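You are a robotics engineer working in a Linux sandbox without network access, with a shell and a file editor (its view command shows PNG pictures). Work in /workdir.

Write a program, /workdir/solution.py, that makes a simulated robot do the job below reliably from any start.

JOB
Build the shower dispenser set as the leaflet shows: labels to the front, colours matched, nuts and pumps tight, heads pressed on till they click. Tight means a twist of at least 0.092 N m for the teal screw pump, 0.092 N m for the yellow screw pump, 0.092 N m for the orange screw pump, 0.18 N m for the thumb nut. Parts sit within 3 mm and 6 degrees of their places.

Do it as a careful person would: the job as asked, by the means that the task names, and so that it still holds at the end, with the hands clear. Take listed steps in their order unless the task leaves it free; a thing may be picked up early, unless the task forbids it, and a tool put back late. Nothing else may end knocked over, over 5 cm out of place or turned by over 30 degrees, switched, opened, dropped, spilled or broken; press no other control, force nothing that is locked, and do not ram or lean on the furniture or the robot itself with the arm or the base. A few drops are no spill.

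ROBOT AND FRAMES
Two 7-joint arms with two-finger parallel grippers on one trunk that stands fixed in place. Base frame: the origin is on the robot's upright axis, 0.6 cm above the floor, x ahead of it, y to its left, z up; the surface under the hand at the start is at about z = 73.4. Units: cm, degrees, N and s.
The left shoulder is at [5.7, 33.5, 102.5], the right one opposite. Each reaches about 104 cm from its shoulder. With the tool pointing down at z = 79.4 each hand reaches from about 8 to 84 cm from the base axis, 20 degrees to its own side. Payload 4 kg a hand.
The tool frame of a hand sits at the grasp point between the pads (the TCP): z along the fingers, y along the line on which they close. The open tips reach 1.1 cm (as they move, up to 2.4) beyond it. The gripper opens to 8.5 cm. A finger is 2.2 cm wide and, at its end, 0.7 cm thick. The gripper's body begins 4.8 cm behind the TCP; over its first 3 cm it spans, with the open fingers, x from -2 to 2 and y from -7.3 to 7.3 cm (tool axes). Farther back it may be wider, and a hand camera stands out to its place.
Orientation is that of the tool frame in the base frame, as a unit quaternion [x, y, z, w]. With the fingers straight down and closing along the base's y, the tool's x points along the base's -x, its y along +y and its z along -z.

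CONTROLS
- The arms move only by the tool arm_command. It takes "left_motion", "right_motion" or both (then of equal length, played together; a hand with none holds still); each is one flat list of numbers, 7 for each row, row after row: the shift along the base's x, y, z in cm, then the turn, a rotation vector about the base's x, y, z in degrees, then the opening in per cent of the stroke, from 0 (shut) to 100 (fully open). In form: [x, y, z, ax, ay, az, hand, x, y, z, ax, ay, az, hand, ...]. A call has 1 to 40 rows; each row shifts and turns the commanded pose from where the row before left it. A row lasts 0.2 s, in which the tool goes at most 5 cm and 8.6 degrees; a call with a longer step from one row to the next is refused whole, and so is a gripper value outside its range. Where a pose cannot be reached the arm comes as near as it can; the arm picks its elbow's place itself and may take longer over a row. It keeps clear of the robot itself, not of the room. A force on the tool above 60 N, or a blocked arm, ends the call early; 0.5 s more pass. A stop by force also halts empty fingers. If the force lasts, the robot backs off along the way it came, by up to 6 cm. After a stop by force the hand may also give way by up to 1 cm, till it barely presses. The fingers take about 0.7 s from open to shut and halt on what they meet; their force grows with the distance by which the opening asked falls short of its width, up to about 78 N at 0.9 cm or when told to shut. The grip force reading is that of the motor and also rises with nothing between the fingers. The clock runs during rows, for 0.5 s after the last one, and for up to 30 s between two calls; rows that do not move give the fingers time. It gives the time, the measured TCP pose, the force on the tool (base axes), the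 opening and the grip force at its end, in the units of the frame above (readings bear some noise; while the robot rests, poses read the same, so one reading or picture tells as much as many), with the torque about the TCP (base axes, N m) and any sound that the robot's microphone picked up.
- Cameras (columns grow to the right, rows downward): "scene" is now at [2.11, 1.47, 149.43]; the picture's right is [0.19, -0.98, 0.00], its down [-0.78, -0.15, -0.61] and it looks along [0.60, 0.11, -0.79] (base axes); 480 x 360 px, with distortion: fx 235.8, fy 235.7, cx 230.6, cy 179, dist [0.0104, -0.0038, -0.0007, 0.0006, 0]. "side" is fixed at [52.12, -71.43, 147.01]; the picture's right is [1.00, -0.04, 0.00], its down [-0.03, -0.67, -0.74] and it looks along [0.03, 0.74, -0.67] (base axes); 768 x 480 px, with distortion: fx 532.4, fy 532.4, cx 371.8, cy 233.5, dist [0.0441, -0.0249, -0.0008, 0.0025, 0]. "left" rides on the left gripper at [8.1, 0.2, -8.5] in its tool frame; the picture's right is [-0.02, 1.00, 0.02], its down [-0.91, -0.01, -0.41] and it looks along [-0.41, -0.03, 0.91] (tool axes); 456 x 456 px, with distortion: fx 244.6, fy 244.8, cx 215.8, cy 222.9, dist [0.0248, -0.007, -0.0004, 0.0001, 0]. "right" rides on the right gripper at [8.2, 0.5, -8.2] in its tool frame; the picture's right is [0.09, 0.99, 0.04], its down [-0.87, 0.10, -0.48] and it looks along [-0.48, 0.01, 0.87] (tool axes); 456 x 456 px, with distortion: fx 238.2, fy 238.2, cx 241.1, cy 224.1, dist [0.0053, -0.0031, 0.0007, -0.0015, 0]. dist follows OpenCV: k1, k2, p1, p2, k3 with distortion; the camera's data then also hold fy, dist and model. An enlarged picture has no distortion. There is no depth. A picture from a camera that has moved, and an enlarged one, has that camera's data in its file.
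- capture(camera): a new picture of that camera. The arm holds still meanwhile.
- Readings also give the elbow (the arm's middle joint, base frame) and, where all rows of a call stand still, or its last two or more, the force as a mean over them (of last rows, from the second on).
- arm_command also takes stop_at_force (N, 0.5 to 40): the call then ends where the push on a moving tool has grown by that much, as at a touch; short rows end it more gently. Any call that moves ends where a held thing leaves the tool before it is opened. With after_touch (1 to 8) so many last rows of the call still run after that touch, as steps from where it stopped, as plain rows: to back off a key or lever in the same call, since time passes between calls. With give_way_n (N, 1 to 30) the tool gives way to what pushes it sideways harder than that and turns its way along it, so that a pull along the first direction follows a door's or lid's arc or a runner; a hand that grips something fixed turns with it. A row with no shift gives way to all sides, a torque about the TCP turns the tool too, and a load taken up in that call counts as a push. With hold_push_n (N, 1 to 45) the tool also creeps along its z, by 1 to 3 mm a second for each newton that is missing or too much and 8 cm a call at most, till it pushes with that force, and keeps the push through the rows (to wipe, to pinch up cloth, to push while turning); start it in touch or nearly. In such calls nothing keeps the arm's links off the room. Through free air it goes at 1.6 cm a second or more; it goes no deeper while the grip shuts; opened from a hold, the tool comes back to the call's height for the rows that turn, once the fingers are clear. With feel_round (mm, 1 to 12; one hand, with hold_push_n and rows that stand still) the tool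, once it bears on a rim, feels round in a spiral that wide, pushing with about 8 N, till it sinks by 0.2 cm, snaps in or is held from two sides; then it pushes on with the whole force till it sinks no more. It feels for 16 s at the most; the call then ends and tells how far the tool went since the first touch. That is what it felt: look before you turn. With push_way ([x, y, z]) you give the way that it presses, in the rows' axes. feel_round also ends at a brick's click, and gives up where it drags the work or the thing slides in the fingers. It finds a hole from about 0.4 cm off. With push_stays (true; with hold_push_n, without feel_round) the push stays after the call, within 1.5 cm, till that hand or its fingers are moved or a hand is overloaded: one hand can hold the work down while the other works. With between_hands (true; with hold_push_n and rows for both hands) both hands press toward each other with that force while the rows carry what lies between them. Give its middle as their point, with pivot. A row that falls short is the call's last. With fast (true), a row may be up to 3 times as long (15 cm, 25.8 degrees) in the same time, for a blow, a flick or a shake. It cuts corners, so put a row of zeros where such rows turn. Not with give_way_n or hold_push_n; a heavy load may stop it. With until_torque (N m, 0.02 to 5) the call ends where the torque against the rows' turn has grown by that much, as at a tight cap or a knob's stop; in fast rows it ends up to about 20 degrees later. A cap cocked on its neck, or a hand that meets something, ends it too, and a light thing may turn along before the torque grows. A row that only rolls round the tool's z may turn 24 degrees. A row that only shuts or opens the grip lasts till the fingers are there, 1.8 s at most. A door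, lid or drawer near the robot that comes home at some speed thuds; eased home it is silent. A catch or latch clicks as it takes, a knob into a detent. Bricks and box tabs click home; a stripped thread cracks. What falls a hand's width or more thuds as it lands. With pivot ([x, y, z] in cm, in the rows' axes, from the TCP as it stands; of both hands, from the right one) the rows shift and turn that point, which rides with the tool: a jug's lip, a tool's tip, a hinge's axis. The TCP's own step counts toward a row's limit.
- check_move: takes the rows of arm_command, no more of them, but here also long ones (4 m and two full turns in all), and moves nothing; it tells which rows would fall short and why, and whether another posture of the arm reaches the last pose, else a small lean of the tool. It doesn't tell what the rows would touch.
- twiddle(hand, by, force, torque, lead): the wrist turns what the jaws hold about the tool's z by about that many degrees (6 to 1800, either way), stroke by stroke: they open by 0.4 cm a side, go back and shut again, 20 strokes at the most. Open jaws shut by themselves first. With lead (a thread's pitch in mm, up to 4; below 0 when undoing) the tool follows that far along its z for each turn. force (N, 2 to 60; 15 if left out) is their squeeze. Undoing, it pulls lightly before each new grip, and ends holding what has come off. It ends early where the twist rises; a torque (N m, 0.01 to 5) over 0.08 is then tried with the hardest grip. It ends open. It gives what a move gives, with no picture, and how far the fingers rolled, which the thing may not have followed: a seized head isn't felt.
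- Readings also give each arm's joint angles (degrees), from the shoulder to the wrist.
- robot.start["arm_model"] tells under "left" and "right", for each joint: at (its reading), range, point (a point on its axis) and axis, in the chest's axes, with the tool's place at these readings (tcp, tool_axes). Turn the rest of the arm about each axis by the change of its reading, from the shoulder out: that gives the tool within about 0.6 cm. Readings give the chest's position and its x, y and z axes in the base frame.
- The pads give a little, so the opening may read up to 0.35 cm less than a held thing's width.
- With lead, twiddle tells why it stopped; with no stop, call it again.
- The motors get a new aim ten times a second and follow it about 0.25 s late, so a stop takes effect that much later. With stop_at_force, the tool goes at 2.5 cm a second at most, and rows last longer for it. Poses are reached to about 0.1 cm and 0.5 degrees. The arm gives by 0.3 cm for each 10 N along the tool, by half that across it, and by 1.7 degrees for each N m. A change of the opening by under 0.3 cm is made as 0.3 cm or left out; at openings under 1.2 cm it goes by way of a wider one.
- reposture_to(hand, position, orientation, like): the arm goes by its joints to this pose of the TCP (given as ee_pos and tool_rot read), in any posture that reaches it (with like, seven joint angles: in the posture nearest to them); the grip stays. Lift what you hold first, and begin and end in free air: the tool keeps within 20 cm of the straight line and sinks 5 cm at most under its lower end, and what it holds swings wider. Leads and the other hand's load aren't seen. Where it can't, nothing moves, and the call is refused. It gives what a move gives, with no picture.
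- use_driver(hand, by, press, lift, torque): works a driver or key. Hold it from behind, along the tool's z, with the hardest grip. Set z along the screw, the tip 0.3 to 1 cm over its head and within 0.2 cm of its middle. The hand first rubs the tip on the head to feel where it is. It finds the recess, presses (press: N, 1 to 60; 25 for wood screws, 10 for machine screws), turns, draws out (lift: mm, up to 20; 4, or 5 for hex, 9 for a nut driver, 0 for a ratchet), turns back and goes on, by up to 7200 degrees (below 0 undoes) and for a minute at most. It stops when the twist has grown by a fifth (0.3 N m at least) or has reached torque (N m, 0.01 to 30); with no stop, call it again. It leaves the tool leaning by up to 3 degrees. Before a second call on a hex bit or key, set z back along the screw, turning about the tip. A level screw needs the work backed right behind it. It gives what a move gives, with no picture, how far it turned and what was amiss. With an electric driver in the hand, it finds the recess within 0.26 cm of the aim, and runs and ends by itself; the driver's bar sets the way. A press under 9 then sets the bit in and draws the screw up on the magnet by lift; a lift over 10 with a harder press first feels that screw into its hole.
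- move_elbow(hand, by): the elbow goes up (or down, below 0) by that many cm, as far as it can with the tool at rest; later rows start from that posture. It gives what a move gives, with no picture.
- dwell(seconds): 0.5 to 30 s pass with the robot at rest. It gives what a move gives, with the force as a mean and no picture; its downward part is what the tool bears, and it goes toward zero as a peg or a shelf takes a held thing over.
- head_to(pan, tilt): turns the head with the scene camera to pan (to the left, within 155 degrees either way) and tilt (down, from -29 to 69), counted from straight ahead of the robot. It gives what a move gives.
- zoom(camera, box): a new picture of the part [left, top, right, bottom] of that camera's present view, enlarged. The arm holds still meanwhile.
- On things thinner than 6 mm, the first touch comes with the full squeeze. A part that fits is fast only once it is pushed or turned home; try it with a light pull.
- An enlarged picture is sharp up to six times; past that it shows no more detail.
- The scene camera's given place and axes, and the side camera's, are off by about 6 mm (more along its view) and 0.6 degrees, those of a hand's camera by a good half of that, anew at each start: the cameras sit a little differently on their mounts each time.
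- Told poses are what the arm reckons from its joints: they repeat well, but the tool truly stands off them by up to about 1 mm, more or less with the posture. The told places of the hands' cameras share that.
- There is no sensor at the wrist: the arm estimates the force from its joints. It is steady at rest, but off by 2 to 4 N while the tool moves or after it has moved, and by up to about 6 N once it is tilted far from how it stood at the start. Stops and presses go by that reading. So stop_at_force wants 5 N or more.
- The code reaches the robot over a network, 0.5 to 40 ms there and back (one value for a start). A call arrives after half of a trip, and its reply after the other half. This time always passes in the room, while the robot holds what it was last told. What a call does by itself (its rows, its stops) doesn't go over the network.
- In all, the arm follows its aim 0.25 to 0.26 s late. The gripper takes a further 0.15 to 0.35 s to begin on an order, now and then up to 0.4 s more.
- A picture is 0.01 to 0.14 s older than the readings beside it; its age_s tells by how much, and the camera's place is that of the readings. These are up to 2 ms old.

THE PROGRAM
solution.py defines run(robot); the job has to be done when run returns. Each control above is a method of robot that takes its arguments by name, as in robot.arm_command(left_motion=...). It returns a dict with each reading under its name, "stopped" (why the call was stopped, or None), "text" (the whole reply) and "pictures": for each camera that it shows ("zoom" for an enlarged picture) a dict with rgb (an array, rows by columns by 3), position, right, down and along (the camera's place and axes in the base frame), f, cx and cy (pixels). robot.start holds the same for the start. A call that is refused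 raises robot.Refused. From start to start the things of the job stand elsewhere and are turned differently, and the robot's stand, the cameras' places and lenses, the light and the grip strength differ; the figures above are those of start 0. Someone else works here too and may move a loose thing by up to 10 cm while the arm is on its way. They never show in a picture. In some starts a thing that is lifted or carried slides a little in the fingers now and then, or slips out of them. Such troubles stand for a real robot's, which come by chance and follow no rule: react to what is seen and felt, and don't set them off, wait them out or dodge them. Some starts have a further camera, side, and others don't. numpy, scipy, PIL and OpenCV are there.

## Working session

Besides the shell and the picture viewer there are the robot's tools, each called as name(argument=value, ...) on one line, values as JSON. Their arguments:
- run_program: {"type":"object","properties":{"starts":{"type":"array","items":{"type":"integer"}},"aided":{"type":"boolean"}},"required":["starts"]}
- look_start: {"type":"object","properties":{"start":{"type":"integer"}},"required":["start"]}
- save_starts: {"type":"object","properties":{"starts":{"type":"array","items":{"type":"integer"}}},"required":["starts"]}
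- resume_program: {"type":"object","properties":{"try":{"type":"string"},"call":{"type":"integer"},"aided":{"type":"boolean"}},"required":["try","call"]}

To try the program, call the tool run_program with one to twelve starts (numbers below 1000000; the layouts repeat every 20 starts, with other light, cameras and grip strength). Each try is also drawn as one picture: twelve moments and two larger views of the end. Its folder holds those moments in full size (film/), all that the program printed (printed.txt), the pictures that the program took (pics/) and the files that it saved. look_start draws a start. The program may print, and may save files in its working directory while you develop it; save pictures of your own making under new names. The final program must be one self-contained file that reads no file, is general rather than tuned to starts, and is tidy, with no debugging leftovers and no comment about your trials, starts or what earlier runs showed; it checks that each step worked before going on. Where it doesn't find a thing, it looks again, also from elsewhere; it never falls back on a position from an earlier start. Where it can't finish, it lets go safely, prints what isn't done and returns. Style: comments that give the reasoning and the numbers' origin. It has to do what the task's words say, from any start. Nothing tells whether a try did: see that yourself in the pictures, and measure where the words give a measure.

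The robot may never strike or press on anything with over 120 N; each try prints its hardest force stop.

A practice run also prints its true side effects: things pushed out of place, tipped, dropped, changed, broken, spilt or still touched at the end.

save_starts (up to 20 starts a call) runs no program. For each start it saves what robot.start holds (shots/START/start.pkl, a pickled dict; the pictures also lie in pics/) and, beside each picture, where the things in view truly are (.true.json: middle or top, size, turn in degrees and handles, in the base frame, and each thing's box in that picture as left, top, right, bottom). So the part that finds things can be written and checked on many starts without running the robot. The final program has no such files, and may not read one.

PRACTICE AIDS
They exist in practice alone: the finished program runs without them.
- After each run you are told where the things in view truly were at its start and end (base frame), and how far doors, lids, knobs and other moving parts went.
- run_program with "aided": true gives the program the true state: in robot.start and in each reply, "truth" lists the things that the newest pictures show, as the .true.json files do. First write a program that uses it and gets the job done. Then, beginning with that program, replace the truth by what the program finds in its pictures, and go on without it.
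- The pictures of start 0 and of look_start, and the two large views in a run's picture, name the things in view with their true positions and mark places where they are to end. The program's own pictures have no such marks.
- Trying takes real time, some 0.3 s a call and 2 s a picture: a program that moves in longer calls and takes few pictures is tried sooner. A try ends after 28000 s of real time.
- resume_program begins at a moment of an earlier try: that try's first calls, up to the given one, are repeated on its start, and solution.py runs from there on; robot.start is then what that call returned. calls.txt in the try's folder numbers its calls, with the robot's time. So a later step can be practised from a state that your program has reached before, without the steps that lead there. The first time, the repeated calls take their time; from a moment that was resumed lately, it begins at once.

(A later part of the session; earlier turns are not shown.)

```bash
cd /workdir && cat src/h_job.py
```

```text
# ---------------------------------------------------------------- the job

NIP = 14        # degrees at the end of a stroke that are kept for trying whether a screw part is tight


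class Job(Lookout):
    def __init__(self, robot):
        super().__init__(robot)
        self.last_seen = np.array([50.0, 0, 0])

    def pick(self, part, grasp):
        bench, arm = self.bench, grasp.arm
        hold, part.tried = part.body.pose.inv() @ grasp.tool, (*part.tried, grasp.tool)
        self.travel(arm, bench.cruising(arm, grasp.tool))
        if arm.opening < STROKE:
            arm.grip(STROKE)
        self.look(arm, part, 2.0, 12)
        tool = part.body.pose @ hold
        over = part.body.corners[:, 2].max() + 0.4 - lowest_tip(tool, grasp.width)
        arm.move(arm.drawn_in(tool.raised(over + 0.5)))
        self.look(arm, part, 0.5, 3)
        tool = bench.off_floor(part.body.pose @ hold, grasp.width, part.body)
        arm.grip(grasp.width + grasp.spare)
        arm.settle(arm.drawn_in(tool.raised(over)), 0.1)
        # The force reading drifts while the arm moves, so a first stop may be a false one.
        if not (arm.feel_to(tool, 0.5) or arm.feel_to(tool, 0.2)):
            if arm.pose.p[2] - tool.p[2] > 0.35:
                raise Setback("a finger met something on the way down")
            tool = tool.at_height(arm.pose.p[2] + 0.1)
        arm.settle(tool, 0.06)
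        arm.grip(0)
        if abs(arm.width - grasp.width) > min(0.3, 0.7 * grasp.width):
            raise Setback("the fingers did not close on it squarely")
        arm.load, arm.source, part.body = part.body.at(arm.pose.inv() @ part.body.pose), part.body.pose, None
        if not arm.feel_to(arm.pose.raised(part.kind.lift_at(arm.source)), 0.5, 15):
            self.let_go(arm, part)
            raise Setback("it did not come up")

    def see_load(self, arm, kind):
        """See how the part sits in the fingers now. Returns whether it was seen."""
        # The fit is made in a frame between the pads, with y along the closing line and z along the part's axis.
        frame = Pose([0, 0, 1.5], turn([0, bearing(arm.load.pose.R[[2, 0], 2]), 0]))
        view = self.view_of(arm, arm.load, arm.pose(arm.load.around(0.8)))
        views, load = [view.within(view.tool @ frame)], arm.load.at(frame.inv() @ arm.load.pose)
        # Flat sides lie square on the pads, but what is held by a round neck or body can spin.
        spin = 20 if kind in (HEAD, FLASK) and arm.width < 3 else 2 * bool(kind.period)
        still, share = align(load, views, [0.2, 0.2, 0.05, 1, 2, spin, 0], np.zeros(3))
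        # Between the pads it can slide two ways and pitch. One picture tells that less exactly, so it has to be evident.
        slid, slid_share = best_of(align(still, views, [far, 0.1, far, 1, 16 * far, spin, 0], np.zeros(3)) for far in (0.5, 1.3))
        if max(share, slid_share) > 0.3:
            arm.load = load.at(frame @ (slid if slid_share > share + 0.05 else still).pose)
        return max(share, slid_share) > 0.3

    def see_stand(self, arm, kind, seat):
        """See exactly where the stand is from the hand that is about to put something into it.

        The parts in it have some play; an enlarged view of the seat makes the one that matters count the most.
        """
        stand, radius = self.bench.stand, abs(kind.shape.corners[:, 0]).max() + 1.5
        near_seat = stand(seat.p + lattice((-radius, radius), (-radius, radius), (-1.5, 1.5)))
        views = [self.view_of(arm, stand), self.view_of(arm, stand, near_seat)]
        still, share = align(stand, views, [0.3, 0.3, 0, 0, 0, 0, 0])
        moved, moved_share = align(stand, views, [2, 2, 0, 0, 0, 8, 0], stand(seat.p))
        if max(share, moved_share) < 0.3:
            raise Setback("the stand has moved")
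        self.bench.stand = moved if moved_share > share + 0.06 else still

    def seat_pose(self, seat):
        stand = self.bench.stand
        return Pose(stand(seat.p), stand.pose.R @ seat.R)

    def let_go(self, arm, part, by=0.9):
        part.body, arm.load = arm.load.at(arm.pose @ arm.load.pose), None
        arm.grip(max(arm.width + by, 1.3))

    def withdraw(self, arm, body):
        rise = body.corners[:, 2].max() + 1.2 - lowest_tip(arm.pose, arm.width)
        arm.feel_to(arm.drawn_in(arm.pose.raised(rise)), 0.5, 15)

    def set_down(self, arm, part, place):
        def aim():
            return self.bench.off_floor(place @ arm.load.pose.inv(), arm.width, arm.load.at(place))

        lift = part.kind.lift_at(place)
        self.travel(arm, aim().raised(lift + 1))
        self.see_load(arm, part.kind)
        arm.move(aim().raised(lift - 0.5), step=1)
        arm.settle(aim().raised(lift - 0.5))
        arm.feel_to(aim().raised(0.05), 0.15, 8)
        self.let_go(arm, part, 1.5)
        self.withdraw(arm, part.body)
        part.body = part.body.at(place)

    def put_back(self, arm, part):
        """Set the load down where it came from or, if that has failed, at the easiest free place."""
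        bench, (place, arm.source) = self.bench, (arm.source, None)

        def is_clear(pose):
            return bench.room(pose(arm.load(arm.load.shape.samples[:, :3]))).min() > 0.3

        # It has to come straight up out of whatever it is in; if it doesn't, it is left there.
        rise = next(by for by in itertools.count() if is_clear(arm.pose.raised(by)))
        if rise:
            arm.feel_to(arm.pose.raised(rise + 0.5), 0.5, 20)
        if not is_clear(arm.pose):
            return self.let_go(arm, part)
        if place is None:
            places = bench.free_places(part, arm.load.at(arm.pose @ arm.load.pose), int(part.kind is PUMP))
            place = min(places, key=lambda place: strain(arm, place @ arm.load.pose.inv(), 3))
        self.set_down(arm, part, place)

    def fetch(self, part, seats):
        """Take up the part so that it can go into one of the seats, setting it down on the way if need be."""
        bench, kind = self.bench, part.kind
        for _ in range(6):
            level, goals = upset(part.body.pose) * (kind is not PUMP), [self.seat_pose(seat) for seat in seats]
            if level or (kind is FLASK and not self.read_label(part)):
                grasp = bench.plan_move(part, bench.free_places(part, part.body, max(level - 1, 0)), False)
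            else:
                grasp = bench.plan_move(part, goals, True)
            self.pick(part, grasp)
            if grasp.goal in goals:
                return grasp.arm, seats[goals.index(grasp.goal)]
            self.set_down(grasp.arm, part, grasp.goal)
        raise Setback("it does not come to lie so that it can be put in")

    def aim(self, arm, seat):
        """The tool pose that has the load in its seat."""
        return self.seat_pose(seat) @ arm.load.pose.inv()

    def insert(self, arm, part, seat):
        kind, above = part.kind, seat.raised(part.kind.entry + 0.4)
        self.travel(arm, self.aim(arm, above).raised(1.1))
        for _ in range(3):
            if not self.see_load(arm, kind):
                raise Setback("it has shifted too far in the fingers")
            self.see_stand(arm, kind, seat)
            arm.move(self.aim(arm, above), step=1)
            arm.settle(self.aim(arm, above))
            if self.press_on(arm, seat) if kind is HEAD else self.lower(arm, kind, seat.raised(kind.drop)):
                proud = (arm.pose.p[2] - self.aim(arm, seat).p[2]) * bool(kind.lead)
                self.let_go(arm, part, 0.5 if kind is GRID else 0.9)
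                part.body, part.fast = part.body.at(self.seat_pose(seat).raised(proud)), kind is HEAD
                return
            arm.feel_to(arm.pose.at_height(self.aim(arm, above).p[2] + 1.1), 0.5, 20)
        raise Setback("it does not go in")

    def lower(self, arm, kind, seat):
        """Feel the part down into its seat; where it lands on a rim, try a little to each side. Returns whether it is in."""
        if kind is PUMP and arm.feel_to(self.aim(arm, seat).raised(1.8), 0.5):
            arm.settle(self.aim(arm, seat).raised(1.8))
        # The seats leave about 0.1 cm of play, and the aim is good to about as much.
        nudges = [np.zeros(3)] * 2 + [0.13 * heading(angle) for angle in (0, 180, 120, 300, 240, 60)]
        for k, nudge in enumerate(nudges):
            if k == 1:
                self.see_load(arm, kind)
            aim = self.aim(arm, seat).moved(nudge)
            if k > 1:
                arm.settle(aim.at_height(arm.pose.p[2] + 0.2))
            # A screw part is set right down on its thread; a pump's may begin up to a lead higher.
            arm.feel_to(aim.raised(-0.3 if kind.lead else 0.03), 0.12, 9 if k else 6)
            if arm.pose.p[2] - aim.p[2] < (0.6 if kind is PUMP else 0.25):
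                return True
        return False

    def press_on(self, arm, seat):
        """Press a head onto its stem. Returns whether it clicked."""
        arm.feel_to(self.aim(arm, seat), 0.1, 5)
        # Once it has clicked it turns only with the pump, so its spout has to point the right way first.
        self.see_load(arm, HEAD)
        aim = self.aim(arm, seat)
        if angle_between(aim, arm.pose, 360) > 3 or norm((aim.p - arm.pose.p)[:2]) > 0.25:
            return False
        start, sent, clicked = arm.pose.p, np.zeros(3), False
        # A push fit takes up to 36 N, and the reading may be 6 N off. The arm gives by about 0.7 cm for each 10 N.
        while not clicked and arm.reading("contact_force")[2] < 44 and sent[2] > -6:
            shift = np.r_[aim.p[:2] - arm.pose.p[:2], -0.4]
            reply = arm.send([np.r_[shift, 0, 0, 0] / 2] * 2)
            sent, clicked = sent + shift, "snap" in reply.get("heard", "")
            if reply["stopped"]:
                return clicked
        arm.send([np.r_[arm.pose.p - start - sent, 0, 0, 0] / 5] * 5)
        return clicked

    def straddle(self, grasp):
        """Lower the open fingers over a neck, a nut or a pump in the stand."""
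        grasp.arm.grip(grasp.width + 1.2)
        if not (grasp.arm.feel_to(grasp.tool) or grasp.arm.feel_to(grasp.tool)):
            raise Setback("a finger met something on the way down")

    def screw(self, part, seat, at_hand):
        """Turn the part home, while the other hand keeps the light stand from turning along. Returns the arm that did it."""
        proud = max(0, part.body.pose.p[2] - seat.p[2])
        grasp, stroke, brace = self.bench.plan_screwing(part, proud, at_hand)
        arm, helper = grasp.arm, brace.arm
        if arm is at_hand and min(arm.pose.tilt, grasp.tool.tilt) > 177:
            arm.move(grasp.tool)
        else:
            if at_hand:
                self.withdraw(at_hand, part.body)
            self.travel(arm, arm.drawn_in(grasp.tool.at_height(part.body.corners[:, 2].max() + 3.2)))
            believed = part.body.pose.p
            self.look(arm, part, 0.5, 0)
            grasp.tool = grasp.tool.moved(part.body.pose.p - believed)
            self.straddle(grasp)
        self.cruise(helper, helper.drawn_in(brace.tool.raised(4)))
        self.straddle(brace)
        helper.grip(brace.width + 0.6)
        self.turn_home(part, grasp, stroke, proud)
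        helper.grip(brace.width + 1.2)
        helper.feel_to(helper.drawn_in(brace.tool.raised(4)), 0.5, 15)
        self.park(helper)
        return arm

    def turn_home(self, part, grasp, stroke, proud):
        """Screw the part, which stands `proud` over its seat, down in strokes, till two in a row find it tight.

        A stop by torque would turn the hand back a little and so undo the part. The twist is
        limited by a moderate grip instead, in which the pads slip.
        """
        arm, lead, twists = grasp.arm, part.kind.lead * part.body.size, [0.0]
        lowest, home = grasp.tool.raised(-proud), part.body.pose.raised(-proud)
        tight = max(part.kind.tight, 0.14)      # less can't be told from a part that turns freely
        # The thread may need up to two turns to catch.
        for _ in range(int((360 * proud / lead + 900) / (stroke - NIP)) + 5):
            arm.settle(lowest.raised(proud), 0.06, 2)
            axis, went = home.p if lowest.tilt < 179 else arm.pose.p, 0.0
            if twists[-1] < tight:
                arm.grip(grasp.width - 0.35)
                angle, pace = (stroke, ROLL_DEG) if proud > lead else (stroke - NIP, 10)
                went = -arm.swivel(axis, -angle, -min(proud, lead * angle / 360), pace)
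                proud = max(0, proud - lead * went / 360)
                part.body, part.fast = part.body.at(home.raised(proud)), True
            if proud:
                arm.grip(grasp.width + 0.8)
            else:
                twists.append(self.nip_up(arm, axis, grasp.width))
            if min(twists[-2:]) > tight:
                return
            arm.swivel(axis, went)
        raise Setback("it does not get tight")

    def nip_up(self, arm, axis, width):
        """With the hardest grip turn on in small steps, let go and turn back. Returns the highest twist that the part took."""
        def twist_after(angle):
            arm.swivel(axis, angle)
            return arm.twist

        arm.grip(0)
        wound = [twist_after(-2)]
        while len(wound) < NIP / 2 and wound[-1] < 0.5:       # far more is not needed, and might strip the thread
            wound.append(twist_after(-2))
        arm.grip(width + 0.8)
        # Each move puts the reading off by another 0.06 N m, so the highest of seven is 0.08 too high. The open hand gives the zero.
        return max(wound) - 0.08 - np.mean([twist_after(len(wound) / 2) for _ in range(4)])

    def sits(self, part, place, slack=0.0):
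        """Whether the part is in its seat, within what the job allows, or no more than `slack` above it."""
        seat, pose = self.seat_pose(Pose(place)), part.body.pose
        off = pose.p - seat.p
        return norm(off[:2]) < 0.3 and -0.3 < off[2] < 0.28 + slack and angle_between(seat, pose, part.kind.period) < 6

    def check(self, arm, part, place):
        """Look at the part and the stand from two sides, or from three if in doubt."""
        bench, seat = self.bench, self.bench.stand.pose.inv() @ part.body.pose
        seat.p = np.array(place)
        arm.move(bench.cruising(arm, arm.pose))
        arm.grip(STROKE)
        options = [pose for _, pose in self.viewpoints(part.body.pose.p, (12, 7, 2), [arm])]
        front = bench.stand.pose.R[:, 1] * -0.4 * (part.kind is FLASK)
        wide, close = [], []
        for _ in range(3):
            wide.append(self.view_of(arm, bench.stand, bench.stand.around(0.5)))
            close.append(self.view_of(arm, part.body, part.body.around(1.0)))
            if len(close) > 1:
                self.refit_stand(wide)
                part.body, share = align(part.body.at(self.seat_pose(seat)), close,
                                         [0.4, 0.4, 0.6, 3, 3, 25 if part.kind is HEAD else 4 * bool(part.kind.period), 0])
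                if part.kind is FLASK:
                    votes = sum(self.label_votes(part, view) for view in close)
                    if votes[0] < -0.2 or votes[1:].max() > max(0.2, votes[0]):
                        raise Setback("its label is not at the front")
                if share > 0.35 and self.sits(part, place):
                    return
            if len(close) < 3 and options:
                def merit(pose):
                    eye = pose(arm.mount.p)
                    return (min(12, *(norm(eye - view.pose.p) for view in close)) + front @ eye
                            - abs(arm.roll(pose) - arm.roll_now) / 100)
                self.travel(arm, max(options, key=merit))
        raise Setback("it does not sit right")

    def install(self, part, place):
        kind, arm = part.kind, None
        if part.body is None or part in self.doubtful:
            self.find(part, self.last_seen, self.seat_pose(Pose(place)))
        self.last_seen = part.body.pose.p
        # Pulling at a part that is fast would lift the whole stand.
        part.fast = part.fast and norm(part.body.pose.p - self.bench.stand(place)) < 1.5
        in_place = part.fast or self.sits(part, place, (kind.drop + kind.lead) * bool(kind.lead))
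        if in_place and kind is FLASK:
            in_place = self.read_label(part) and abs(wrap(part.body.pose.yaw - self.bench.stand.pose.yaw)) < 45
        if in_place:
            part.body = part.body.at(self.seat_pose(Pose(place)).at_height(part.body.pose.p[2]))
        else:
            period = 360 if kind is FLASK else kind.period or 30
            arm, seat = self.fetch(part, [upright(place, yaw) for yaw in range(0, 360, period)])
            self.insert(arm, part, seat)
        self.last_seen = part.body.pose.p
        if kind.lead:
            arm = self.screw(part, self.seat_pose(Pose(place)), arm)
        if arm:
            self.withdraw(arm, part.body)
        self.check(arm or next(self.go_round(part.body.pose.p, (7, 12), np.zeros(3))), part, place)
        stand = self.bench.stand
        self.bench.stand = Body(stand.shape.holding(kind.shape, np.array(place)), stand.pose, stand.size)
        self.bench.things.remove(part)
        if kind in (FLASK, NUT, PUMP):
            self.bench.knobs[place[0]] = kind.holds[-1].width

    def steps(self):
        """The parts and their places on the stand, in the leaflet's order."""
        row = list(zip(self.order, (-PITCH, 0, PITCH)))
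        return [("drip dish", (0, DISH_Y, PLATE)), ("bamboo grid", (0, DISH_Y, PLATE + DISH_FLOOR)),
                *((f"{colour} flask", (x, ROW_Y, PLATE)) for colour, x in row),
                ("lock bar", (0, ROW_Y, BAR_SEAT)),
                ("first thumb nut", (-POST_X, ROW_Y, BAR_SEAT + BAR_THICK)),
                ("second thumb nut", (POST_X, ROW_Y, BAR_SEAT + BAR_THICK)),
                *((f"{colour} pump", (x, ROW_Y, PUMP_SEAT)) for colour, x in row),
                *((f"{colour} head", (x, ROW_Y, HEAD_SEAT)) for colour, x in row)]

    def clear_hands(self, part):
        """Put back what is held, and lift the open fingers out of whatever they are at."""
        for arm in self.arms:
            if arm.load is not None:
                self.put_back(arm, part)
            if arm.opening < min(arm.width + 0.3, STROKE):
                arm.grip(max(arm.width + 0.8, 1.3))
            if arm.pose.p[2] < self.bench.table + HEADROOM:
                arm.feel_to(arm.drawn_in(arm.pose.raised(3)), 0.5, 25)

    def persist(self, part, place):
        """Install the part; after a setback, take stock of the table and try again."""
        for attempt in range(8):
            try:
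                if attempt:
                    self.clear_hands(part)
                    self.doubtful.add(part)
                    self.survey()
                return self.install(part, place)
            except Setback as setback:
                print(f"{part.name}: {setback}")
                if isinstance(setback, Slip):
                    self.last_seen = setback.place
        raise Setback(f"the {part.name} could not be fitted")

    def get_ready(self):
        """Calibrate the cameras and find everything; if that fails, look again with the head turned another way."""
        for self.pan in (10, -5, 25, 10):
            try:
                for arm in self.arms:
                    self.calibrate(arm)
                return self.survey()
            except Setback as setback:
                print(setback)
        raise Setback("the things could not be made out")

    def unfitted(self):
        names = [name for name, _ in self.steps()] if self.order else self.things
        return [self.things[name] for name in names if self.things[name] in self.bench.things and self.things[name].kind.holds]

    def stand_back(self):
        """Put down what is still held, and take both hands away from the work."""
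        for _ in range(3):
            try:
                self.clear_hands(next(iter(self.unfitted()), None))
                for arm in self.arms:
                    self.park(arm)
                return
            except Setback as setback:
                print(setback)


def run(robot):
    job = Job(robot)
    try:
        job.get_ready()
        for name, place in job.steps():
            job.persist(job.things[name], place)
    except Exception as trouble:        # whatever it is, the hands must end safely
        print(f"Giving up: {trouble}")
    job.stand_back()
    left = [part.name for part in job.unfitted()]
    print("Not fitted: " + ", ".join(left) if left else "The set is built.")
```

```bash
cd /workdir && cat src/g_look.py
```

```text
# ---------------------------------------------------------------- looking about

COLOURS = ("teal", "yellow", "orange")
AREA = ((20, 105), (-55, 80))       # in x and y: all of the table ahead that an arm can come near


def sliding(kind, pose, shift, degrees):
    """The doubt about a thing at rest: it can only have slid and turned, though the bar may lie askew on its rest."""
    askew = kind is BAR
    return [shift, shift, 0.3 * askew, 3 * askew, 3 * askew, degrees * bool(kind.period or upset(pose)), 0]


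def oddness(kind, pose):
    """What to take off the score of a fit in this pose. A flat part looks much the same either way up, but seldom flips."""
    if kind.lies is FLIPS:
        return 0.1 * upset(pose)
    return float(kind in (FLASK, PUMP) and upset(pose) == 2)


def plainest(kind, pose):
    """Of the poses in which the thing looks the same, the one that is nearest to one of its lies."""
    if kind in (NUT, BAR) and pose.tilt > 90:
        pose = pose @ Pose(R=turn((180, 0, 0)))
    spins = [pose @ upright((0, 0, 0), spin) for spin in range(0, 360 if upset(pose) == 1 else 1, kind.period or 1)]
    return max(spins, key=lambda spun: spun.R[2, 1])


def best_of(rated_bodies):
    return max(rated_bodies, key=lambda pair: pair[1], default=(None, 0.0))


class Lookout:
    """Moves the cameras about and keeps the bench up to date."""

    def __init__(self, robot):
        self.link = Link(robot)
        self.arms = [Arm(self.link, side) for side in ("left", "right")]

        def coloured(name, kind):
            return [Thing(f"{colour} {name}", kind, colour) for colour in COLOURS]

        # Big things come first: what they explain in a picture can't be mistaken for a small thing.
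        things = [Thing("leaflet", LEAFLET, "white"), Thing("carton", CARTON, "purple"), *coloured("flask", FLASK),
                  Thing("rack", RACK, "wood"), *coloured("pump", PUMP), Thing("bamboo grid", GRID, "wood"),
                  Thing("drip dish", DISH, "white"), Thing("lock bar", BAR, "grey"), *coloured("head", HEAD),
                  Thing("first thumb nut", NUT, "brass"), Thing("second thumb nut", NUT, "brass"),
                  Thing("rest", REST, "wood")]
        self.things = {thing.name: thing for thing in things}
        self.bench = Bench(self.arms, things)
        self.doubtful = set()       # things that need a close look before they are touched
        self.order = None           # the colours from left to right
        self.pad_views = {}
        self.pan = 10               # of the head

    def cruise(self, arm, pose):
        if arm.load is None and arm.wound_up:
            arm.unwind(self.bench.table + 37)       # it may sink by 5 cm, and the leaflet is 28 cm high
        arm.move(*self.bench.route(arm, pose), step=ROW_CM if arm.load is None else 2.0)

    def park(self, arm):
        if norm(arm.pose.p - arm.rest.p) > 2:
            self.cruise(arm, arm.rest)

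    def travel(self, arm, pose):
        for other in self.arms:
            if other is not arm:
                self.park(other)
        self.cruise(arm, pose)

    def calibrate(self, arm):
        """Find where the hand's camera really sits, from how it sees the finger pads."""
        arm.grip(STROKE)
        # The pads are dark: they stand out best over the table, but something dark may lie behind them.
        for pose in (arm.pose, arm.rest, tool_pose((45, 40 * arm.sign, 104), 90 * arm.sign)):
            if norm(pose.p - arm.pose.p) > 1:
                self.travel(arm, pose)
            width = arm.width
            views = [arm.photo(arm.pose(lattice((-1.7, 1.7), side * (width / 2 + np.array([-0.7, 1.3])),
                                                tip_reach(width) + np.array([-4.3, 0.5])))) for side in (-1, 1)]
            views = [view.within(view.tool) for view in views]
            pads, share = align(Body(pads_shape(width), Pose()), views, [0.8] * 6 + [0])
            if share > 0.65:
                self.pad_views[arm] = views
                return arm.correct_camera(pads.pose.inv(), views)
        raise Setback(f"the {arm.side} camera does not see its fingers")

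    def view_of(self, arm, body, points=None):
        """A picture of the hand's camera, with all that may hide the body in it."""
        view = arm.photo(points)
        view.screens = [*self.bench.bodies(body), Body(hand_shape(view.width), view.tool)]
        if arm.load is not None and body is not arm.load:
            view.screens.append(arm.load.at(view.tool @ arm.load.pose))
        return view

    def tell_colours(self, views):
        x, y, width, depth = cv2.boundingRect(self.bench.top)
        spots = lattice(range(x, x + width), range(y, y + depth), [self.bench.table])
        spots = spots[self.bench.inside_top(spots) > -3]
        if sum(view.shows(spots).sum() for view in views) < 20:
            spots = views[0].on_level(lattice(*[range(8, min(views[0].rgb.shape[:2]), 16)] * 2, [0])[:, :2], self.bench.table)
        table_rgb = median_colour(views, spots)
        for view in views:
            view.paints = Paints(view.rgb, table_rgb)

    def viewpoints(self, point, offsets, arms=None):
        """Pairs of an arm and a clear tool pose from which its camera sees the point, so many cm off to the side."""
        for offset, arm, yaw in itertools.product(offsets, arms or self.arms, range(0, 360, 20)):
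            pose = tool_pose(point + (arm.mount.p[0] - offset) * heading(yaw), yaw).at_height(self.bench.table + HEADROOM + 2.6)
            if arm.can_reach(pose) and self.bench.clearance([pose], STROKE)[0] > 3:
                yield arm, pose

    def go_round(self, point, offsets, side, arms=None, body=None):
        """Take a hand's camera to three viewpoints far apart, one of them near `side`; yields the arm at each.

        If a body is given, nothing else is to hide it from there.
        """
        options = list(self.viewpoints(point, offsets, arms)) or list(self.viewpoints(point, (22, 28), arms))
        if not options:
            raise Setback("neither arm can come near enough to look")
        if body is not None:
            seen = [self.bench.in_sight(body(body.shape.core), pose(arm.mount.p), body).mean() for arm, pose in options]
            options = [option for option, share in zip(options, seen) if share >= 0.8 * max(seen)]
        arm = max(self.arms, key=lambda arm: sum(other is arm for other, _ in options))
        poses = [pose for other, pose in options if other is arm]
        eyes = np.array([pose(arm.mount.p) for pose in poses])
        chosen = [np.argmin(norm(eyes - side))]
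        for _ in range(2):
            chosen.append(np.argmax(np.min([norm(eyes - eyes[k]) for k in chosen], 0)))
        for k in sorted(chosen, key=lambda k: arm.roll(poses[k]), reverse=bool(arm.roll_now > 180)):
            self.travel(arm, poses[k])
            if arm.opening < STROKE:
                arm.grip(STROKE)
            yield arm

    def overview(self):
        """The whole table from the head, put together from six enlarged pictures."""
        for arm in self.arms:
            self.park(arm)
        self.link.call("head_to", pan=self.pan, tilt=52)
        size = np.array(self.link.robot.start["pictures"]["scene"]["rgb"].shape[1::-1]) - 1.0
        pictures = [enlarge(self.link, "scene", size * (x, y), 0.17 * size) for y in (0.335, 0.665) for x in (0.171, 0.5, 0.829)]
        view = mosaic([View(picture, told_pose(picture)) for picture in pictures])
        view.paints = Paints(view.rgb, median_colour([view], lattice(range(45, 80, 2), range(-25, 50, 2), [self.bench.table])))
        return view

    def locate(self, thing, body, span, views, doubt, area=AREA, perch=0.0):
        """Fits of the body, with their scores, at the few places where it is likeliest to be."""
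        feet = functools.partial(self.bench.feet, area, perch, but=thing.body)
        guesses = likeliest(level_guesses(body, span, thing.paint, views, feet), 15 // len(views), thing.kind.period)
        return [rated(body.at(pose), views, doubt, thing.paint) for pose in guesses]

    def locate_lying(self, thing, views, fallen, area=AREA):
        """The same for a loose thing, either as it is laid out or in all the ways in which it may have fallen."""
        kind, fits = thing.kind, []
        size = 1.0 if kind is CARTON else self.bench.stand.size
        for lie in ((0, 0, 0),) * (kind is not PUMP or not fallen) + kind.lies * fallen:
            body = Body(kind.shape, Pose(R=turn(lie)), size)
            doubt = np.maximum(sliding(kind, body.pose, 1.3, 12), [0, 0, 0.2 * (len(views) > 1), 0, 0, 0, 0])
            fits += self.locate(thing, body, 360 if upset(body.pose) == 1 else kind.period, views, doubt,
                                area, None if fallen and kind is not CARTON else size * kind.perch)
        return [(body, score - oddness(kind, body.pose)) for body, score in fits]

    def measure_stand(self):
        """Fit the stand from close by with both hands' cameras, and those to it. Returns the views.

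        That also gives the table's height and the size of the whole set.
        """
        stand = self.bench.stand
        by_arm = {arm: [self.view_of(arm, stand, stand.around(1.5)) for offsets in ((17, 12), (2, 6))
                        for _ in self.go_round(stand.pose.p, offsets, stand([0, -20, 30]), [arm])]
                  for arm in self.arms if any(self.viewpoints(stand.pose.p, [6], [arm]))}
        views = sum(by_arm.values(), [])
        stand, share = align(stand, views, [1.8, 1.8, 1.3, 0, 0, 4, 0.06]) if views else (stand, 0)
        if share < 0.3:
            raise Setback("the stand is not where the head's camera saw it")
        self.bench.stand, corrections = adjust_cameras(stand, [(self.pad_views[arm], by_arm[arm]) for arm in by_arm])
        self.bench.table = self.bench.stand.pose.p[2]
        for arm, correction in zip(by_arm, corrections):
            arm.correct_camera(correction, self.pad_views[arm] + by_arm[arm])
        return views

    def refit_stand(self, views):
        stand, share = align(self.bench.stand, views, [1.8, 1.8, 0, 0, 0, 10, 0])
        if share < 0.3:
            raise Setback("the stand has moved")
        self.bench.stand = stand

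    def survey(self):
        """Find the stand and every loose thing, or see that they are still where they were."""
        bench, leaflet, view = self.bench, self.things["leaflet"], self.overview()
        first = self.order is None
        if first:
            # The leaflet's board faces the robot and rises at 59 degrees. Nothing else stands as high as the hands travel.
            board = Body(LEAFLET.shape, upright(bench.table * UP, -150) @ Pose(R=turn((59, 0, 0))), 1.07)
            leaflet.body, _ = best_of(self.locate(leaflet, board, 120, [view], [3, 3, 0, 0, 0, 8, 0.09]))
            bench.stand = Body(STAND.shape, Pose(bench.table * UP), 1.02)
        doubt = [1.5, 1.5, 0, 0, 0, 8, 0.08]
        stand, score = best_of([*self.locate(Thing("stand", STAND, "black"), bench.stand, 360, [view], doubt),
                                rated(bench.stand, [view], doubt, "black")])
        if score < 0.2 or leaflet.body is None:
            raise Setback("the stand or the leaflet is not in sight")
        if first:
            bench.stand = stand
            close_views = self.measure_stand()
        else:
            bench.stand = bench.stand.at(stand.pose)
            self.refit_stand([self.view_of(arm, bench.stand, bench.stand.around(1.5))
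                              for arm in self.go_round(stand.pose.p, (17, 10, 2), np.zeros(3))])
        # The stand is now known well enough to correct the place of the head's camera by it.
        seen, _ = align(bench.stand, [view], [2.5, 2.5, 1.5, 0, 0, 2, 0])
        view.pose = bench.stand.pose @ seen.pose.inv() @ view.pose
        leaflet.body, _ = align(leaflet.body.put_on(bench.table), [view], [3, 3, 0, 0, 0, 3, 0.04])
        self.take_stock(view, [thing for thing in bench.things if thing.kind not in (LEAFLET, REST)], first)
        if first:
            if bar := self.things["lock bar"].body:
                rest = Body(REST.shape, upright(bar.pose.p, bar.pose.yaw).at_height(bench.table))
                self.things["rest"].body, _ = rated(rest, [view.behind(bench.bodies())], [1, 1, 0, 0, 0, 32, 0.07], "wood")
            feet = [body.corners[:, :2] for body in bench.bodies(self.things["carton"].body) if body is not leaflet.body]
            bench.top = cv2.convexHull(np.vstack(feet).astype(np.float32))
            self.read_order(view.behind(bench.bodies(leaflet.body)), close_views)

    def take_stock(self, view, things, first):
        """Keep the things that the view shows where they were, and search it for the others."""
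        for thing in things:
            if thing.body is not None:
                body, score = rated(thing.body, [view.behind(self.bench.bodies(thing.body))],
                                    sliding(thing.kind, thing.body.pose, 0.7, 4), thing.paint)
                thing.body = body if score > 0.4 else None
        for thing in things:
            if thing.body is None:
                views, least = [view.behind(self.bench.bodies())], 0.2 if thing in self.doubtful else 0.3
                body, score = best_of(self.locate_lying(thing, views, False))
                if not first or score < 0.5 or thing.kind is CARTON:
                    self.doubtful.add(thing)
                    body, score = best_of([(body, score + 0.05), *self.locate_lying(thing, views, True)])
                thing.body = body if score > least else None

    def read_order(self, overview, stand_views):
        """The colours' order, from the leaflet's view from above, its fourth step, and the strips on the pockets."""
        self.tell_colours(stand_views)
        printed = [[(6.15 + 3.35 * k, 5.8, 0), (13.2 + 1.47 * k, 21.9 - 0.3 * k, 0)] for k in range(3)]
        strips = [self.bench.stand(lattice(x + np.linspace(-2, 2, 9), [ROW_Y - 2.65], [2.9])) for x in (-PITCH, 0, PITCH)]

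        def evidence(k, colour):
            return (painted(overview, colour, self.things["leaflet"].body(printed[k])).sum()
                    + max(painted(view.behind([self.bench.stand]), colour, strips[k]).mean() for view in stand_views))

        self.order = max(itertools.permutations(COLOURS), key=lambda order: sum(map(evidence, range(3), order)))

    def recognise(self, part, views, region, seat):
        """The part's body as it lies in these views of a region, in whatever way and on whatever thing, and its score."""
        bench, kind = self.bench, part.kind
        for thing in bench.things:      # the fingers may have to pass close by these
            if thing is not part and thing.body is not None and thing.body.distance(region.mean(0)[None])[0] < 8:
                body, score = rated(thing.body, [view.behind([screen for screen in view.screens if screen is not thing.body])
                                                 for view in views], sliding(thing.kind, thing.body.pose, 0.8, 3), thing.paint)
                if score > 0.2:
                    thing.body.pose = body.pose
        area, seated = list(zip(region.min(0)[:2], region.max(0)[:2])), Body(kind.shape, seat, bench.stand.size)
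        fits = self.locate_lying(part, views, True, area) + (self.locate_lying(part, views, False, area) if kind.perch else [])
        axes = [*(np.arange(low, high, 0.5) for low, high in area), bench.table + np.arange(0.5, 16, 0.5)]
        cells = np.stack(np.meshgrid(*axes), -1)
        free = bench.room(cells.reshape(-1, 3), part.body).reshape(cells.shape[:3]) > 0.6
        middles = painted_spots(part.paint, views, cells, free)
        if fits and all(norm(best_of(fits)[0].middle - middle) > 1 for middle in middles):
            middles.append(best_of(fits)[0].middle)
        loose = [rated(seated.at(pose), views, [1, 1, 1, 15, 15, 15, 0], part.paint) for middle in middles
                 for pose in likeliest(tumbled_guesses(seated, kind.lies, part.paint, views, middle), 5, kind.period)]
        loose += [rated(body, views, [0.3, 0.3, 0.5, 20, 20, 20, 0], part.paint)
                  for body, _ in (best_of(fits), best_of(loose)) if body is not None]
        # A free fit always finds a few more edges than one that has to lie flat.
        fits += [(body, score - 0.06 - oddness(kind, body.pose)) for body, score in loose]
        if all(low < at < high for at, (low, high) in zip(seat.p, area)):
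            fits.append(rated(seated, views, [0.4, 0.4, 1, 6, 6, 6, 0], part.paint))

        def rests(body):
            edges = body.shape.samples
            gaps = np.minimum(bench.room(body(edges[:, :3]), part.body), body(edges[:, :3])[:, 2] - bench.table)
            # The models of the rack and of the seats have no holes.
            sunk = gaps.min() < -0.5 and kind is not PUMP and norm(body.pose.p - seat.p) > 2
            return not sunk and (gaps - abs(edges[:, 9])).min() < 0.5 + kind.perch

        return best_of(fit for fit in fits if rests(fit[0]))

    def inspect(self, part, region, seat, least):
        """Look at a region from three sides. Returns the part's body as it lies there, or None if it scores too low."""
        place = np.r_[region.mean(0)[:2], self.bench.table]
        if not any(self.viewpoints(place, [22])):
            return None
        views = [self.view_of(arm, part.body, region) for arm in self.go_round(place, (16, 11, 6), np.zeros(3), body=part.body)]
        self.tell_colours(views)
        body, score = self.recognise(part, views, region, seat)
        return body.at(plainest(part.kind, body.pose)).put_on(max(body.foot, self.bench.table)) if score > least else None

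    def find(self, part, last_seen, seat):
        """Make sure how the part lies: look where it is believed to be, where it was last, and then all over the table."""
        x, y, width, depth = cv2.boundingRect(self.bench.top)
        spots = lattice(range(x + 6, x + width + 6, 22), range(y, y + depth + 11, 22), [self.bench.table])
        last_seen = np.r_[last_seen[:2], self.bench.table]
        for spot in (None, last_seen, *spots[np.argsort(norm(spots - last_seen))]):
            if spot is not None:
                part.body = self.inspect(part, spot + lattice((-13, 13), (-13, 13), [0]), seat, 0.2)
            if part.body is not None:
                part.body = self.inspect(part, part.body.around(3), seat, 0.33)
            if part.body is not None:
                self.doubtful.discard(part)
                return
        raise Setback("it is nowhere to be seen")

    def faces_shown(self, flask, eye, shows):
        """For the front of a flask and the faces on from it: points on a label's upper half, points just above it,
        and how well they show.
        """
        for k in range(4):
            face = flask.at(flask.pose @ upright((0, 0, 0), 90 * k))
            on, above = (face(lattice(np.linspace(-1.1, 1.1, 5), [-2.21], zs)) for zs in (np.linspace(5.6, 7.2, 5), (7.9, 8.2)))
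            facing = face.pose.R[:, 1] @ unit(on.mean(0) - eye)
            on, above = on[shows(on)], above[shows(above)]
            # The gloss hides the colour at flat angles.
            yield on, above, facing * (facing > 0.22 and len(on) >= 10 and len(above) >= 3)

    def label_votes(self, part, view):
        """For each face of a flask: above 0 if the view shows the white label on it, below 0 if the flask's colour."""
        self.tell_colours([view])

        def paleness(on, above):
            there, own = (view.paints.tint(view.project(points)) for points in (on, above))
            # A bare face has over 0.8 of the tint that it has higher up, a label under 0.6.
            return np.clip((0.7 * own - there) @ own / 0.015, -1, 1)

        return np.array([facing and facing * paleness(on, above)
                         for on, above, facing in self.faces_shown(part.body, view.pose.p, view.shows)])

    def read_label(self, part):
        """Look round a flask till its label's face is known, and make that its front. Returns whether that worked."""
        votes, options = np.zeros(4), list(self.viewpoints(part.body.pose.p, (12, 19, 26)))

        def gain(option):
            arm, pose = option
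            eye = pose(arm.mount.p)
            faces = self.faces_shown(part.body, eye, lambda points: self.bench.in_sight(points, eye, part.body))
            return np.minimum([facing for _, _, facing in faces], 0.4) @ (votes > -0.15) * (1 - norm(pose.p - arm.pose.p) / 600)

        for _ in range(4):
            if not options or gain(best := max(options, key=gain)) == 0:
                break
            options.remove(best)
            arm, pose = best
            self.travel(arm, pose)
            arm.grip(STROKE)
            votes += self.label_votes(part, self.look(arm, part, 1.5, 10))
            if votes.max() > 0.15 or (np.sort(votes)[2] < -0.15 and votes.max() >= 0):
                part.body = part.body.at(part.body.pose @ upright((0, 0, 0), 90 * votes.argmax()))
                return True
        return False

    def look(self, arm, part, shift, degrees):
        """See that the part is about where it was, and where exactly."""
        region = part.body.around(shift)
        if part.kind is PUMP and not upset(part.body.pose):
            region[:, 2] = np.maximum(region[:, 2], part.body.pose.p[2])      # its tube is out of sight
        view = self.view_of(arm, part.body, region)
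        body, share = align(part.body, [view], sliding(part.kind, part.body.pose, shift, degrees))
        part.body = body if share > 0.38 else None
        if part.body is None:
            raise Setback("it is no longer where it was")
        return view
```

```bash
cd /workdir && cat dev/log.py dev/common.py dev/x1.py dev/x4.py dev/x7.py mk; ls runs/029_start124
```

```text
np.set_printoptions(precision=2,suppress=True,linewidth=200)
import sys, traceback
_align=align; _N=[0]; _CALLS=[0]
def _draw(v,*bs):
    k=2 if v.rgb.shape[1]<700 else 1
    im=cv2.resize((255*(v.rgb/255.)**0.75).astype(np.uint8),None,fx=k,fy=k,interpolation=cv2.INTER_CUBIC)
    for b in bs:
        if b is None: continue
        _,pix,_,w=b.trace(v)
        for p in pix[w>0]: cv2.circle(im,tuple(int(x) for x in np.round(((p+.5)*k-.5)*16)),10*k,(255,0,0),-1,cv2.LINE_AA,4)
    return im
def align(body,views,doubt,pivot=None,paint=None):
    t=time.process_time(); b,q=_align(body,views,doubt,pivot,paint)
    who=sys._getframe(1).f_code.co_name
    if views[0].tool is None or who=='rated': return b,q
    _N[0]+=1
    print('   fit%03d %s q=%.2f'%(_N[0],who,q),'d',step_between(body.pose,b.pose),'at',b.pose.p,'yaw %.1f size %.3f %.1fs'%(b.pose.yaw,b.size,time.process_time()-t))
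    cv2.imwrite('fit%03d.jpg'%_N[0],np.hstack([_draw(v,b) for v in views[:4]])[...,::-1])
    return b,q
_adj=adjust_cameras
def adjust_cameras(body,cams):
    b,c=_adj(body,cams); print('adjust z %.2f size %.4f'%(b.pose.p[2],b.size),[turn_of(x.R) for x in c]); return b,c
_call=Link.call
VERBOSE=[False]; QUIET=[False]
def _logged(self,name,**a):
    r=_call(self,name,**a); _CALLS[0]+=1
    if name not in('zoom','capture'):
        odd=[l for l in r['text'].split('\n') if not l.startswith(('t:','left_','right_','chest','head pan','left joints allow','right joints allow'))]
        side=a.get('hand') or ('left' if 'left_motion' in a else 'right')
        if (odd and not (QUIET[0] and 'torque' in odd[0] and len(odd)==1)) or VERBOSE[0]: print('   #%d t=%.0f %s'%(_CALLS[0],r.get('t',0),name),{k:v for k,v in a.items() if 'motion' not in k},side[0],r.get(side+'_ee_pos'),'F',r.get(side+'_contact_force'),'M',r.get(side+'_moment'),'w',r.get(side+'_grip_width'),r.get(side+'_gripper_force'),' | '.join(odd).replace("the force on the tool changed by as much as was asked; the commanded pose now lies on the row's line, as far along as the tool got",'force'))
    return r
Link.call=_logged
def spy(cls,name,after):
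    f=getattr(cls,name)
    def g(self,*a,**k):
        r=f(self,*a,**k); after(self,r,*a); return r
    setattr(cls,name,g)
def pp(p): return '%s yaw %.0f tilt %.0f'%(p.p,p.yaw,p.tilt)
_V={}
spy(Lookout,'overview',lambda s,r:_V.update(over=r))
def _survey(s,r):
    _N[0]+=1; v=_V['over']
    cv2.imwrite('fit%03d.jpg'%_N[0],_draw(v,*s.bench.bodies())[...,::-1]); pickle.dump(dumpv(v),open('over%03d.pkl'%_N[0],'wb'))
    print('survey fit%03d'%_N[0],s.order,'missing',[t.name for t in s.bench.things if t.body is None],'doubtful',[t.name for t in s.doubtful])
spy(Lookout,'survey',_survey)
_unw=Arm.unwind
def _u(s,h):
    a=s.reading('joint angles'); _unw(s,h); print('UNWIND',s.side,a,s.reading('joint angles'))
Arm.unwind=_u
spy(Lookout,'locate_lying',lambda s,r,t,views,fallen,*a:print('%s(%d) %.2f'%(t.name,fallen,best_of(r)[1]),end='; '))
spy(Lookout,'recognise',lambda s,r,*a:print('best %.2f'%r[1],end='; '))
spy(Lookout,'tell_colours',lambda s,r,views:_V.update(views=views))
def _inspect(s,r,part,region,seat,least):
    if not any(s.viewpoints(np.r_[region.mean(0)[:2],s.bench.table],[22])): return
    _N[0]+=1; cv2.imwrite('fit%03d.jpg'%_N[0],np.hstack([_draw(v,r) for v in _V['views']])[...,::-1])
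    pickle.dump(([dumpv(v) for v in _V['views']],part.name,region,state(s)),open('insp%03d.pkl'%_N[0],'wb'))
    print('inspect fit%03d'%_N[0],part.name,r and pp(r.pose))
spy(Lookout,'inspect',_inspect)
spy(Bench,'route',lambda s,r,arm,end:arm.load and print('   route',[tuple(int(x) for x in p.p-[0,0,s.table]) for p in [arm.pose]+r]))
spy(Lookout,'label_votes',lambda s,r,part,v:print('   votes',r,[round(float(f),2) for _,_,f in s.faces_shown(part.body,v.pose.p,v.shows)]))
spy(Bench,'plan_move',lambda s,g,part,goals,*a:print('plan',part.name,g.arm.side,'cost %.1f w %.1f lean %.0f'%(g.cost,g.width,180-g.tool.tilt),'' if g.goal in goals else 'RELAY','to',pp(g.goal)))
spy(Bench,'plan_screwing',lambda s,r,part,proud,a:print('screw',r[0].arm.side,r[1],'lean %.0f'%(180-r[0].tool.tilt),'proud %.2f'%proud,'brace %.0f/%.0f'%(norm(r[2].tool.p-r[0].tool.p),180-r[2].tool.tilt)))
_th=Job.turn_home
def _turn_home(s,part,grasp,*a):
    arm=grasp.arm; sw,gr=arm.swivel,arm.grip; tot=[0]
    def yaws():
        T=s.link.now.get('truth') or []
        return ''.join('<%.0f>'%t['yaw'] for t in T if 'stand' in t['name'] or (('nut' in t['name'] or 'screw' in t['name']) and norm(np.array(t['centre'][:2])-part.body.pose.p[:2])<1))
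    def swivel(axis,angle,*b,**k):
        r=sw(axis,angle,*b,**k); tot[0]-=r*(angle<0)
        if angle<0: print('%.0f%s:%.2f%s'%(-r,'!'*bool(s.link.now['stopped']),arm.twist,yaws()),end=' ')
        return r
    def grip(w):
        t=arm.twist; r=gr(w)
        if w>grasp.width: print('| total %.0f'%tot[0],end='')
        else: print(' tw' if w else ' H',end=' ')
        return r
    arm.swivel,arm.grip=swivel,grip; QUIET[0]=True
    try: _th(s,part,grasp,*a)
    finally: del arm.swivel,arm.grip; QUIET[0]=False
Job.turn_home=_turn_home
spy(Job,'nip_up',lambda s,r,*a:print(' NIP %.2f'%r))
spy(Job,'lower',lambda s,r,arm,k,seat:print('   lower',r,step_between(s.aim(arm,seat),arm.pose),arm.reading('contact_force')))
spy(Job,'press_on',lambda s,r,arm,seat:print('   press',r,step_between(s.aim(arm,seat),arm.pose),arm.reading('contact_force')))
spy(Job,'sits',lambda s,r,part,place,*a:a or print('check',part.name,r,pp(s.seat_pose(Pose(place)).inv()@part.body.pose)))
def state(job):
    b=job.bench; f=lambda x:None if x is None else (x.pose.p,x.pose.R,x.size)
    return dict(top=b.top,table=b.table,stand=f(b.stand),order=job.order,things={p.name:(f(p.body),p.fast) for p in b.things},doubtful=[t.name for t in job.doubtful],last=job.last_seen,
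      arms=[(a.correction.p,a.correction.R,a.told_mount.p,a.told_mount.R,a.opening,f(a.load),a.source and (a.source.p,a.source.R)) for a in job.arms],calls=_CALLS[0],
      now={k:v for k,v in job.link.now.items() if k!='pictures'})
def save(job,tag):
    pickle.dump(state(job),open(f'state_{tag}.pkl','wb'))
    print('== saved',tag,'call',_CALLS[0],'t',job.link.now['t'])
def restore(robot,path,d=None):
    import os
    d=d or pickle.load(open(path,'rb')); now=dict(robot.start)
    robot.start.update(pickle.load(open(os.path.dirname(path)+'/start.pkl','rb'))); job=Job(robot); job.link.now.update(d['now']); job.link.now.update({k:v for k,v in now.items() if k!='pictures'})
    g=lambda sh,x:None if x is None else Body(sh,Pose(x[0],x[1]),x[2])
    b=job.bench; b.table=d['table']; b.top=d['top']; job.order=d['order']; job.last_seen=d['last']; shape=STAND.shape
    for name,place in job.steps():
        if name not in d['things']: shape=shape.holding(job.things[name].kind.shape,np.array(place)); b.things.remove(job.things[name])
        if name not in d['things'] and job.things[name].kind in (FLASK,NUT,PUMP): b.knobs[place[0]]=job.things[name].kind.holds[-1].width
    b.stand=g(shape,d['stand']); job.doubtful={job.things[n] for n in d['doubtful']}
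    d['things'].setdefault('rest',(None,0))
    for p in b.things: p.body=g(p.kind.shape,d['things'][p.name][0]); p.fast=bool(d['things'][p.name][1])
    left=[job.things[n] for n,_ in job.steps() if n in d['things']]
    for a,x in zip(job.arms,d['arms']):
        a.correction=Pose(x[0],x[1]); a.told_mount=Pose(x[2],x[3]); a.opening=x[4]; a.load=None if x[5] is None else g(left[0].kind.shape,x[5]); a.source=x[6] and Pose(*x[6])
    _CALLS[0]=d['calls']
    return job
def quiet():
    sys.stdout=open('log.txt','w',buffering=1)
def say(*a):
    print(*a); print(*a,file=sys.__stderr__)
_inst=Job.install; _SB=[]
def _install(self,part,place):
    try: _inst(self,part,place)
    except Setback as e:
        _SB.append(f'{part.name}: {e}'); print('SETBACK',''.join(traceback.format_tb(e.__traceback__)[-3:]).replace('\n',' ')[:600])
        if isinstance(e,Slip): self.last_seen=e.place
        save(self,'sb%d'%len(_SB)); raise
    save(self,part.name.replace(' ','_'))
Job.install=_install
def finish(job,only=None):
    t0=time.time(); pickle.dump({k:v for k,v in job.link.robot.start.items()},open('start.pkl','wb'))
    try:
        if job.order is None: job.get_ready(); save(job,'ready')
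        for name,place in job.steps():
            if job.things[name] in job.bench.things:
                job.persist(job.things[name],place)
                if name==only: break
        for a in job.arms: job.park(a)
        say('DONE',_SB,'%.0fs'%(time.time()-t0))
    except Exception as e:
        print(traceback.format_exc()); say('FAILED',repr(e),_SB)

import pickle, time
def dumpv(v):
    return dict(rgb=v.rgb,f=v.f,cx=v.centre[0],cy=v.centre[1],p=v.pose.p,R=v.pose.R,tp=None if v.tool is None else v.tool.p,tR=None if v.tool is None else v.tool.R,w=v.width)
def loadv(d):
    return View(d,Pose(d['p'],d['R']),None if d['tp'] is None else Pose(d['tp'],d['tR']),d['w'])
def cube(c,r):
    return np.array(c)+np.array(list(itertools.product((-1,1),repeat=3)))*r
def run(robot):
    quiet(); finish(Job(robot))
HIGH=False
def run(robot):
    quiet(); job=Job(robot); t0=time.time(); pickle.dump(dict(robot.start),open('start.pkl','wb'))
    rng=np.random.default_rng(int(abs(robot.start['left_ee_pos'][0]*100+robot.start['pictures']['scene']['f']*1000)))
    dropped=set(); ins=Job.insert; res=[]
    def insert(self,arm,part,seat):
        if part.name in dropped: return ins(self,arm,part,seat)
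        dropped.add(part.name)
        end=self.aim(arm,seat.raised(part.kind.entry+1.5))
        for o in self.arms:
            if o is not arm: self.park(o)
        way=[self.bench.cruising(arm,arm.pose),self.bench.cruising(arm,end)] if HIGH else self.bench.route(arm,end)
        rows=arm.rows_through(way,2.0)+[np.zeros(6)]*3; k=int(rng.uniform(0.3 if HIGH else 0.05,1)*(len(rows)-4))
        if k>30: arm.send(rows[:k-5]); rows=rows[k-5:]; k=5
        op=min(100,(arm.width+1.5)/8.5*100)
        self.link.call('arm_command',**{arm.side+'_motion':[float(x) for i,r in enumerate(rows[:k+3]) for x in (*r,op if i>=k else 0)]})
        print('DROP',part.name,arm.pose.p-[0,0,self.bench.table],'from end',norm((end.p-arm.pose.p)[:2]))
        arm.load=None; arm.opening=op*.085
        raise Slip('dropped',arm.pose.p)
    Job.insert=insert
    try:
        job.get_ready(); save(job,'ready'); bad=[]
        for name,place in job.steps():
            c=name.split()[0]
            if (c+' flask' in bad) or (c+' pump' in bad) or ('nut' in name and 'lock bar' in bad) or (name=='bamboo grid' and bad): continue
            n=len(_SB)
            try: job.persist(job.things[name],place,4)
            except Setback:
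                bad.append(name); job.clear_hands(job.things[name])
            res+=[x for x in _SB[n:] if 'dropped' not in x]
        for a in job.arms: job.park(a)
        say('END bad',bad,res,'%.0fs'%(time.time()-t0))
    except Exception as e:
        print(traceback.format_exc()); say('FAILED',repr(e),_SB)
def run(robot):
    quiet(); finish(restore(robot,'/workdir/runs/024_start105/state_lock_bar.pkl'))
#!/bin/sh
cd /workdir; if [ -z "$1" ]; then cat src/*.py > solution.py; else cat src/*.py dev/common.py dev/aid.py dev/log.py dev/$1.py > solution.py; fi; python -c "import solution"
calls.txt
film
film.png
fit001.jpg
fit002.jpg
fit003.jpg
fit004.jpg
fit005.jpg
fit006.jpg
fit007.jpg
fit008.jpg
fit009.jpg
fit010.jpg
fit011.jpg
fit012.jpg
fit013.jpg
fit014.jpg
fit015.jpg
fit016.jpg
fit017.jpg
fit018.jpg
fit019.jpg
fit020.jpg
fit021.jpg
fit022.jpg
fit023.jpg
fit024.jpg
fit025.jpg
fit026.jpg
fit027.jpg
fit028.jpg
fit029.jpg
fit030.jpg
fit031.jpg
fit032.jpg
fit033.jpg
fit034.jpg
fit035.jpg
fit036.jpg
fit037.jpg
fit038.jpg
fit039.jpg
fit040.jpg
fit041.jpg
fit042.jpg
fit043.jpg
fit044.jpg
fit045.jpg
fit046.jpg
fit047.jpg
fit048.jpg
fit049.jpg
fit050.jpg
fit051.jpg
fit052.jpg
fit053.jpg
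fit054.jpg
fit055.jpg
fit056.jpg
fit057.jpg
fit058.jpg
fit059.jpg
fit060.jpg
fit061.jpg
fit062.jpg
fit063.jpg
fit064.jpg
fit065.jpg
fit066.jpg
fit067.jpg
fit068.jpg
fit069.jpg
fit070.jpg
fit071.jpg
fit072.jpg
fit073.jpg
fit074.jpg
fit075.jpg
fit076.jpg
fit077.jpg
fit078.jpg
fit079.jpg
fit080.jpg
fit081.jpg
fit082.jpg
fit083.jpg
fit084.jpg
fit085.jpg
fit086.jpg
fit087.jpg
fit088.jpg
fit089.jpg
fit090.jpg
fit091.jpg
fit092.jpg
fit093.jpg
fit094.jpg
fit095.jpg
fit096.jpg
fit097.jpg
fit098.jpg
fit099.jpg
fit100.jpg
fit101.jpg
fit102.jpg
fit103.jpg
fit104.jpg
fit105.jpg
fit106.jpg
fit107.jpg
fit108.jpg
fit109.jpg
fit110.jpg
fit111.jpg
fit112.jpg
fit113.jpg
fit114.jpg
fit115.jpg
fit116.jpg
insp091.pkl
insp095.pkl
insp099.pkl
insp103.pkl
insp107.pkl
insp111.pkl
insp115.pkl
log.txt
over004.pkl
over090.pkl
over094.pkl
over098.pkl
over102.pkl
over106.pkl
over110.pkl
over114.pkl
pics
printed.txt
solution.py
start.pkl
state_bamboo_grid.pkl
state_drip_dish.pkl
state_first_thumb_nut.pkl
state_lock_bar.pkl
state_orange_flask.pkl
state_ready.pkl
state_sb1.pkl
state_sb2.pkl
state_sb3.pkl
state_sb4.pkl
state_sb5.pkl
state_sb6.pkl
state_sb7.pkl
state_sb8.pkl
state_second_thumb_nut.pkl
state_teal_flask.pkl
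state_yellow_flask.pkl
```

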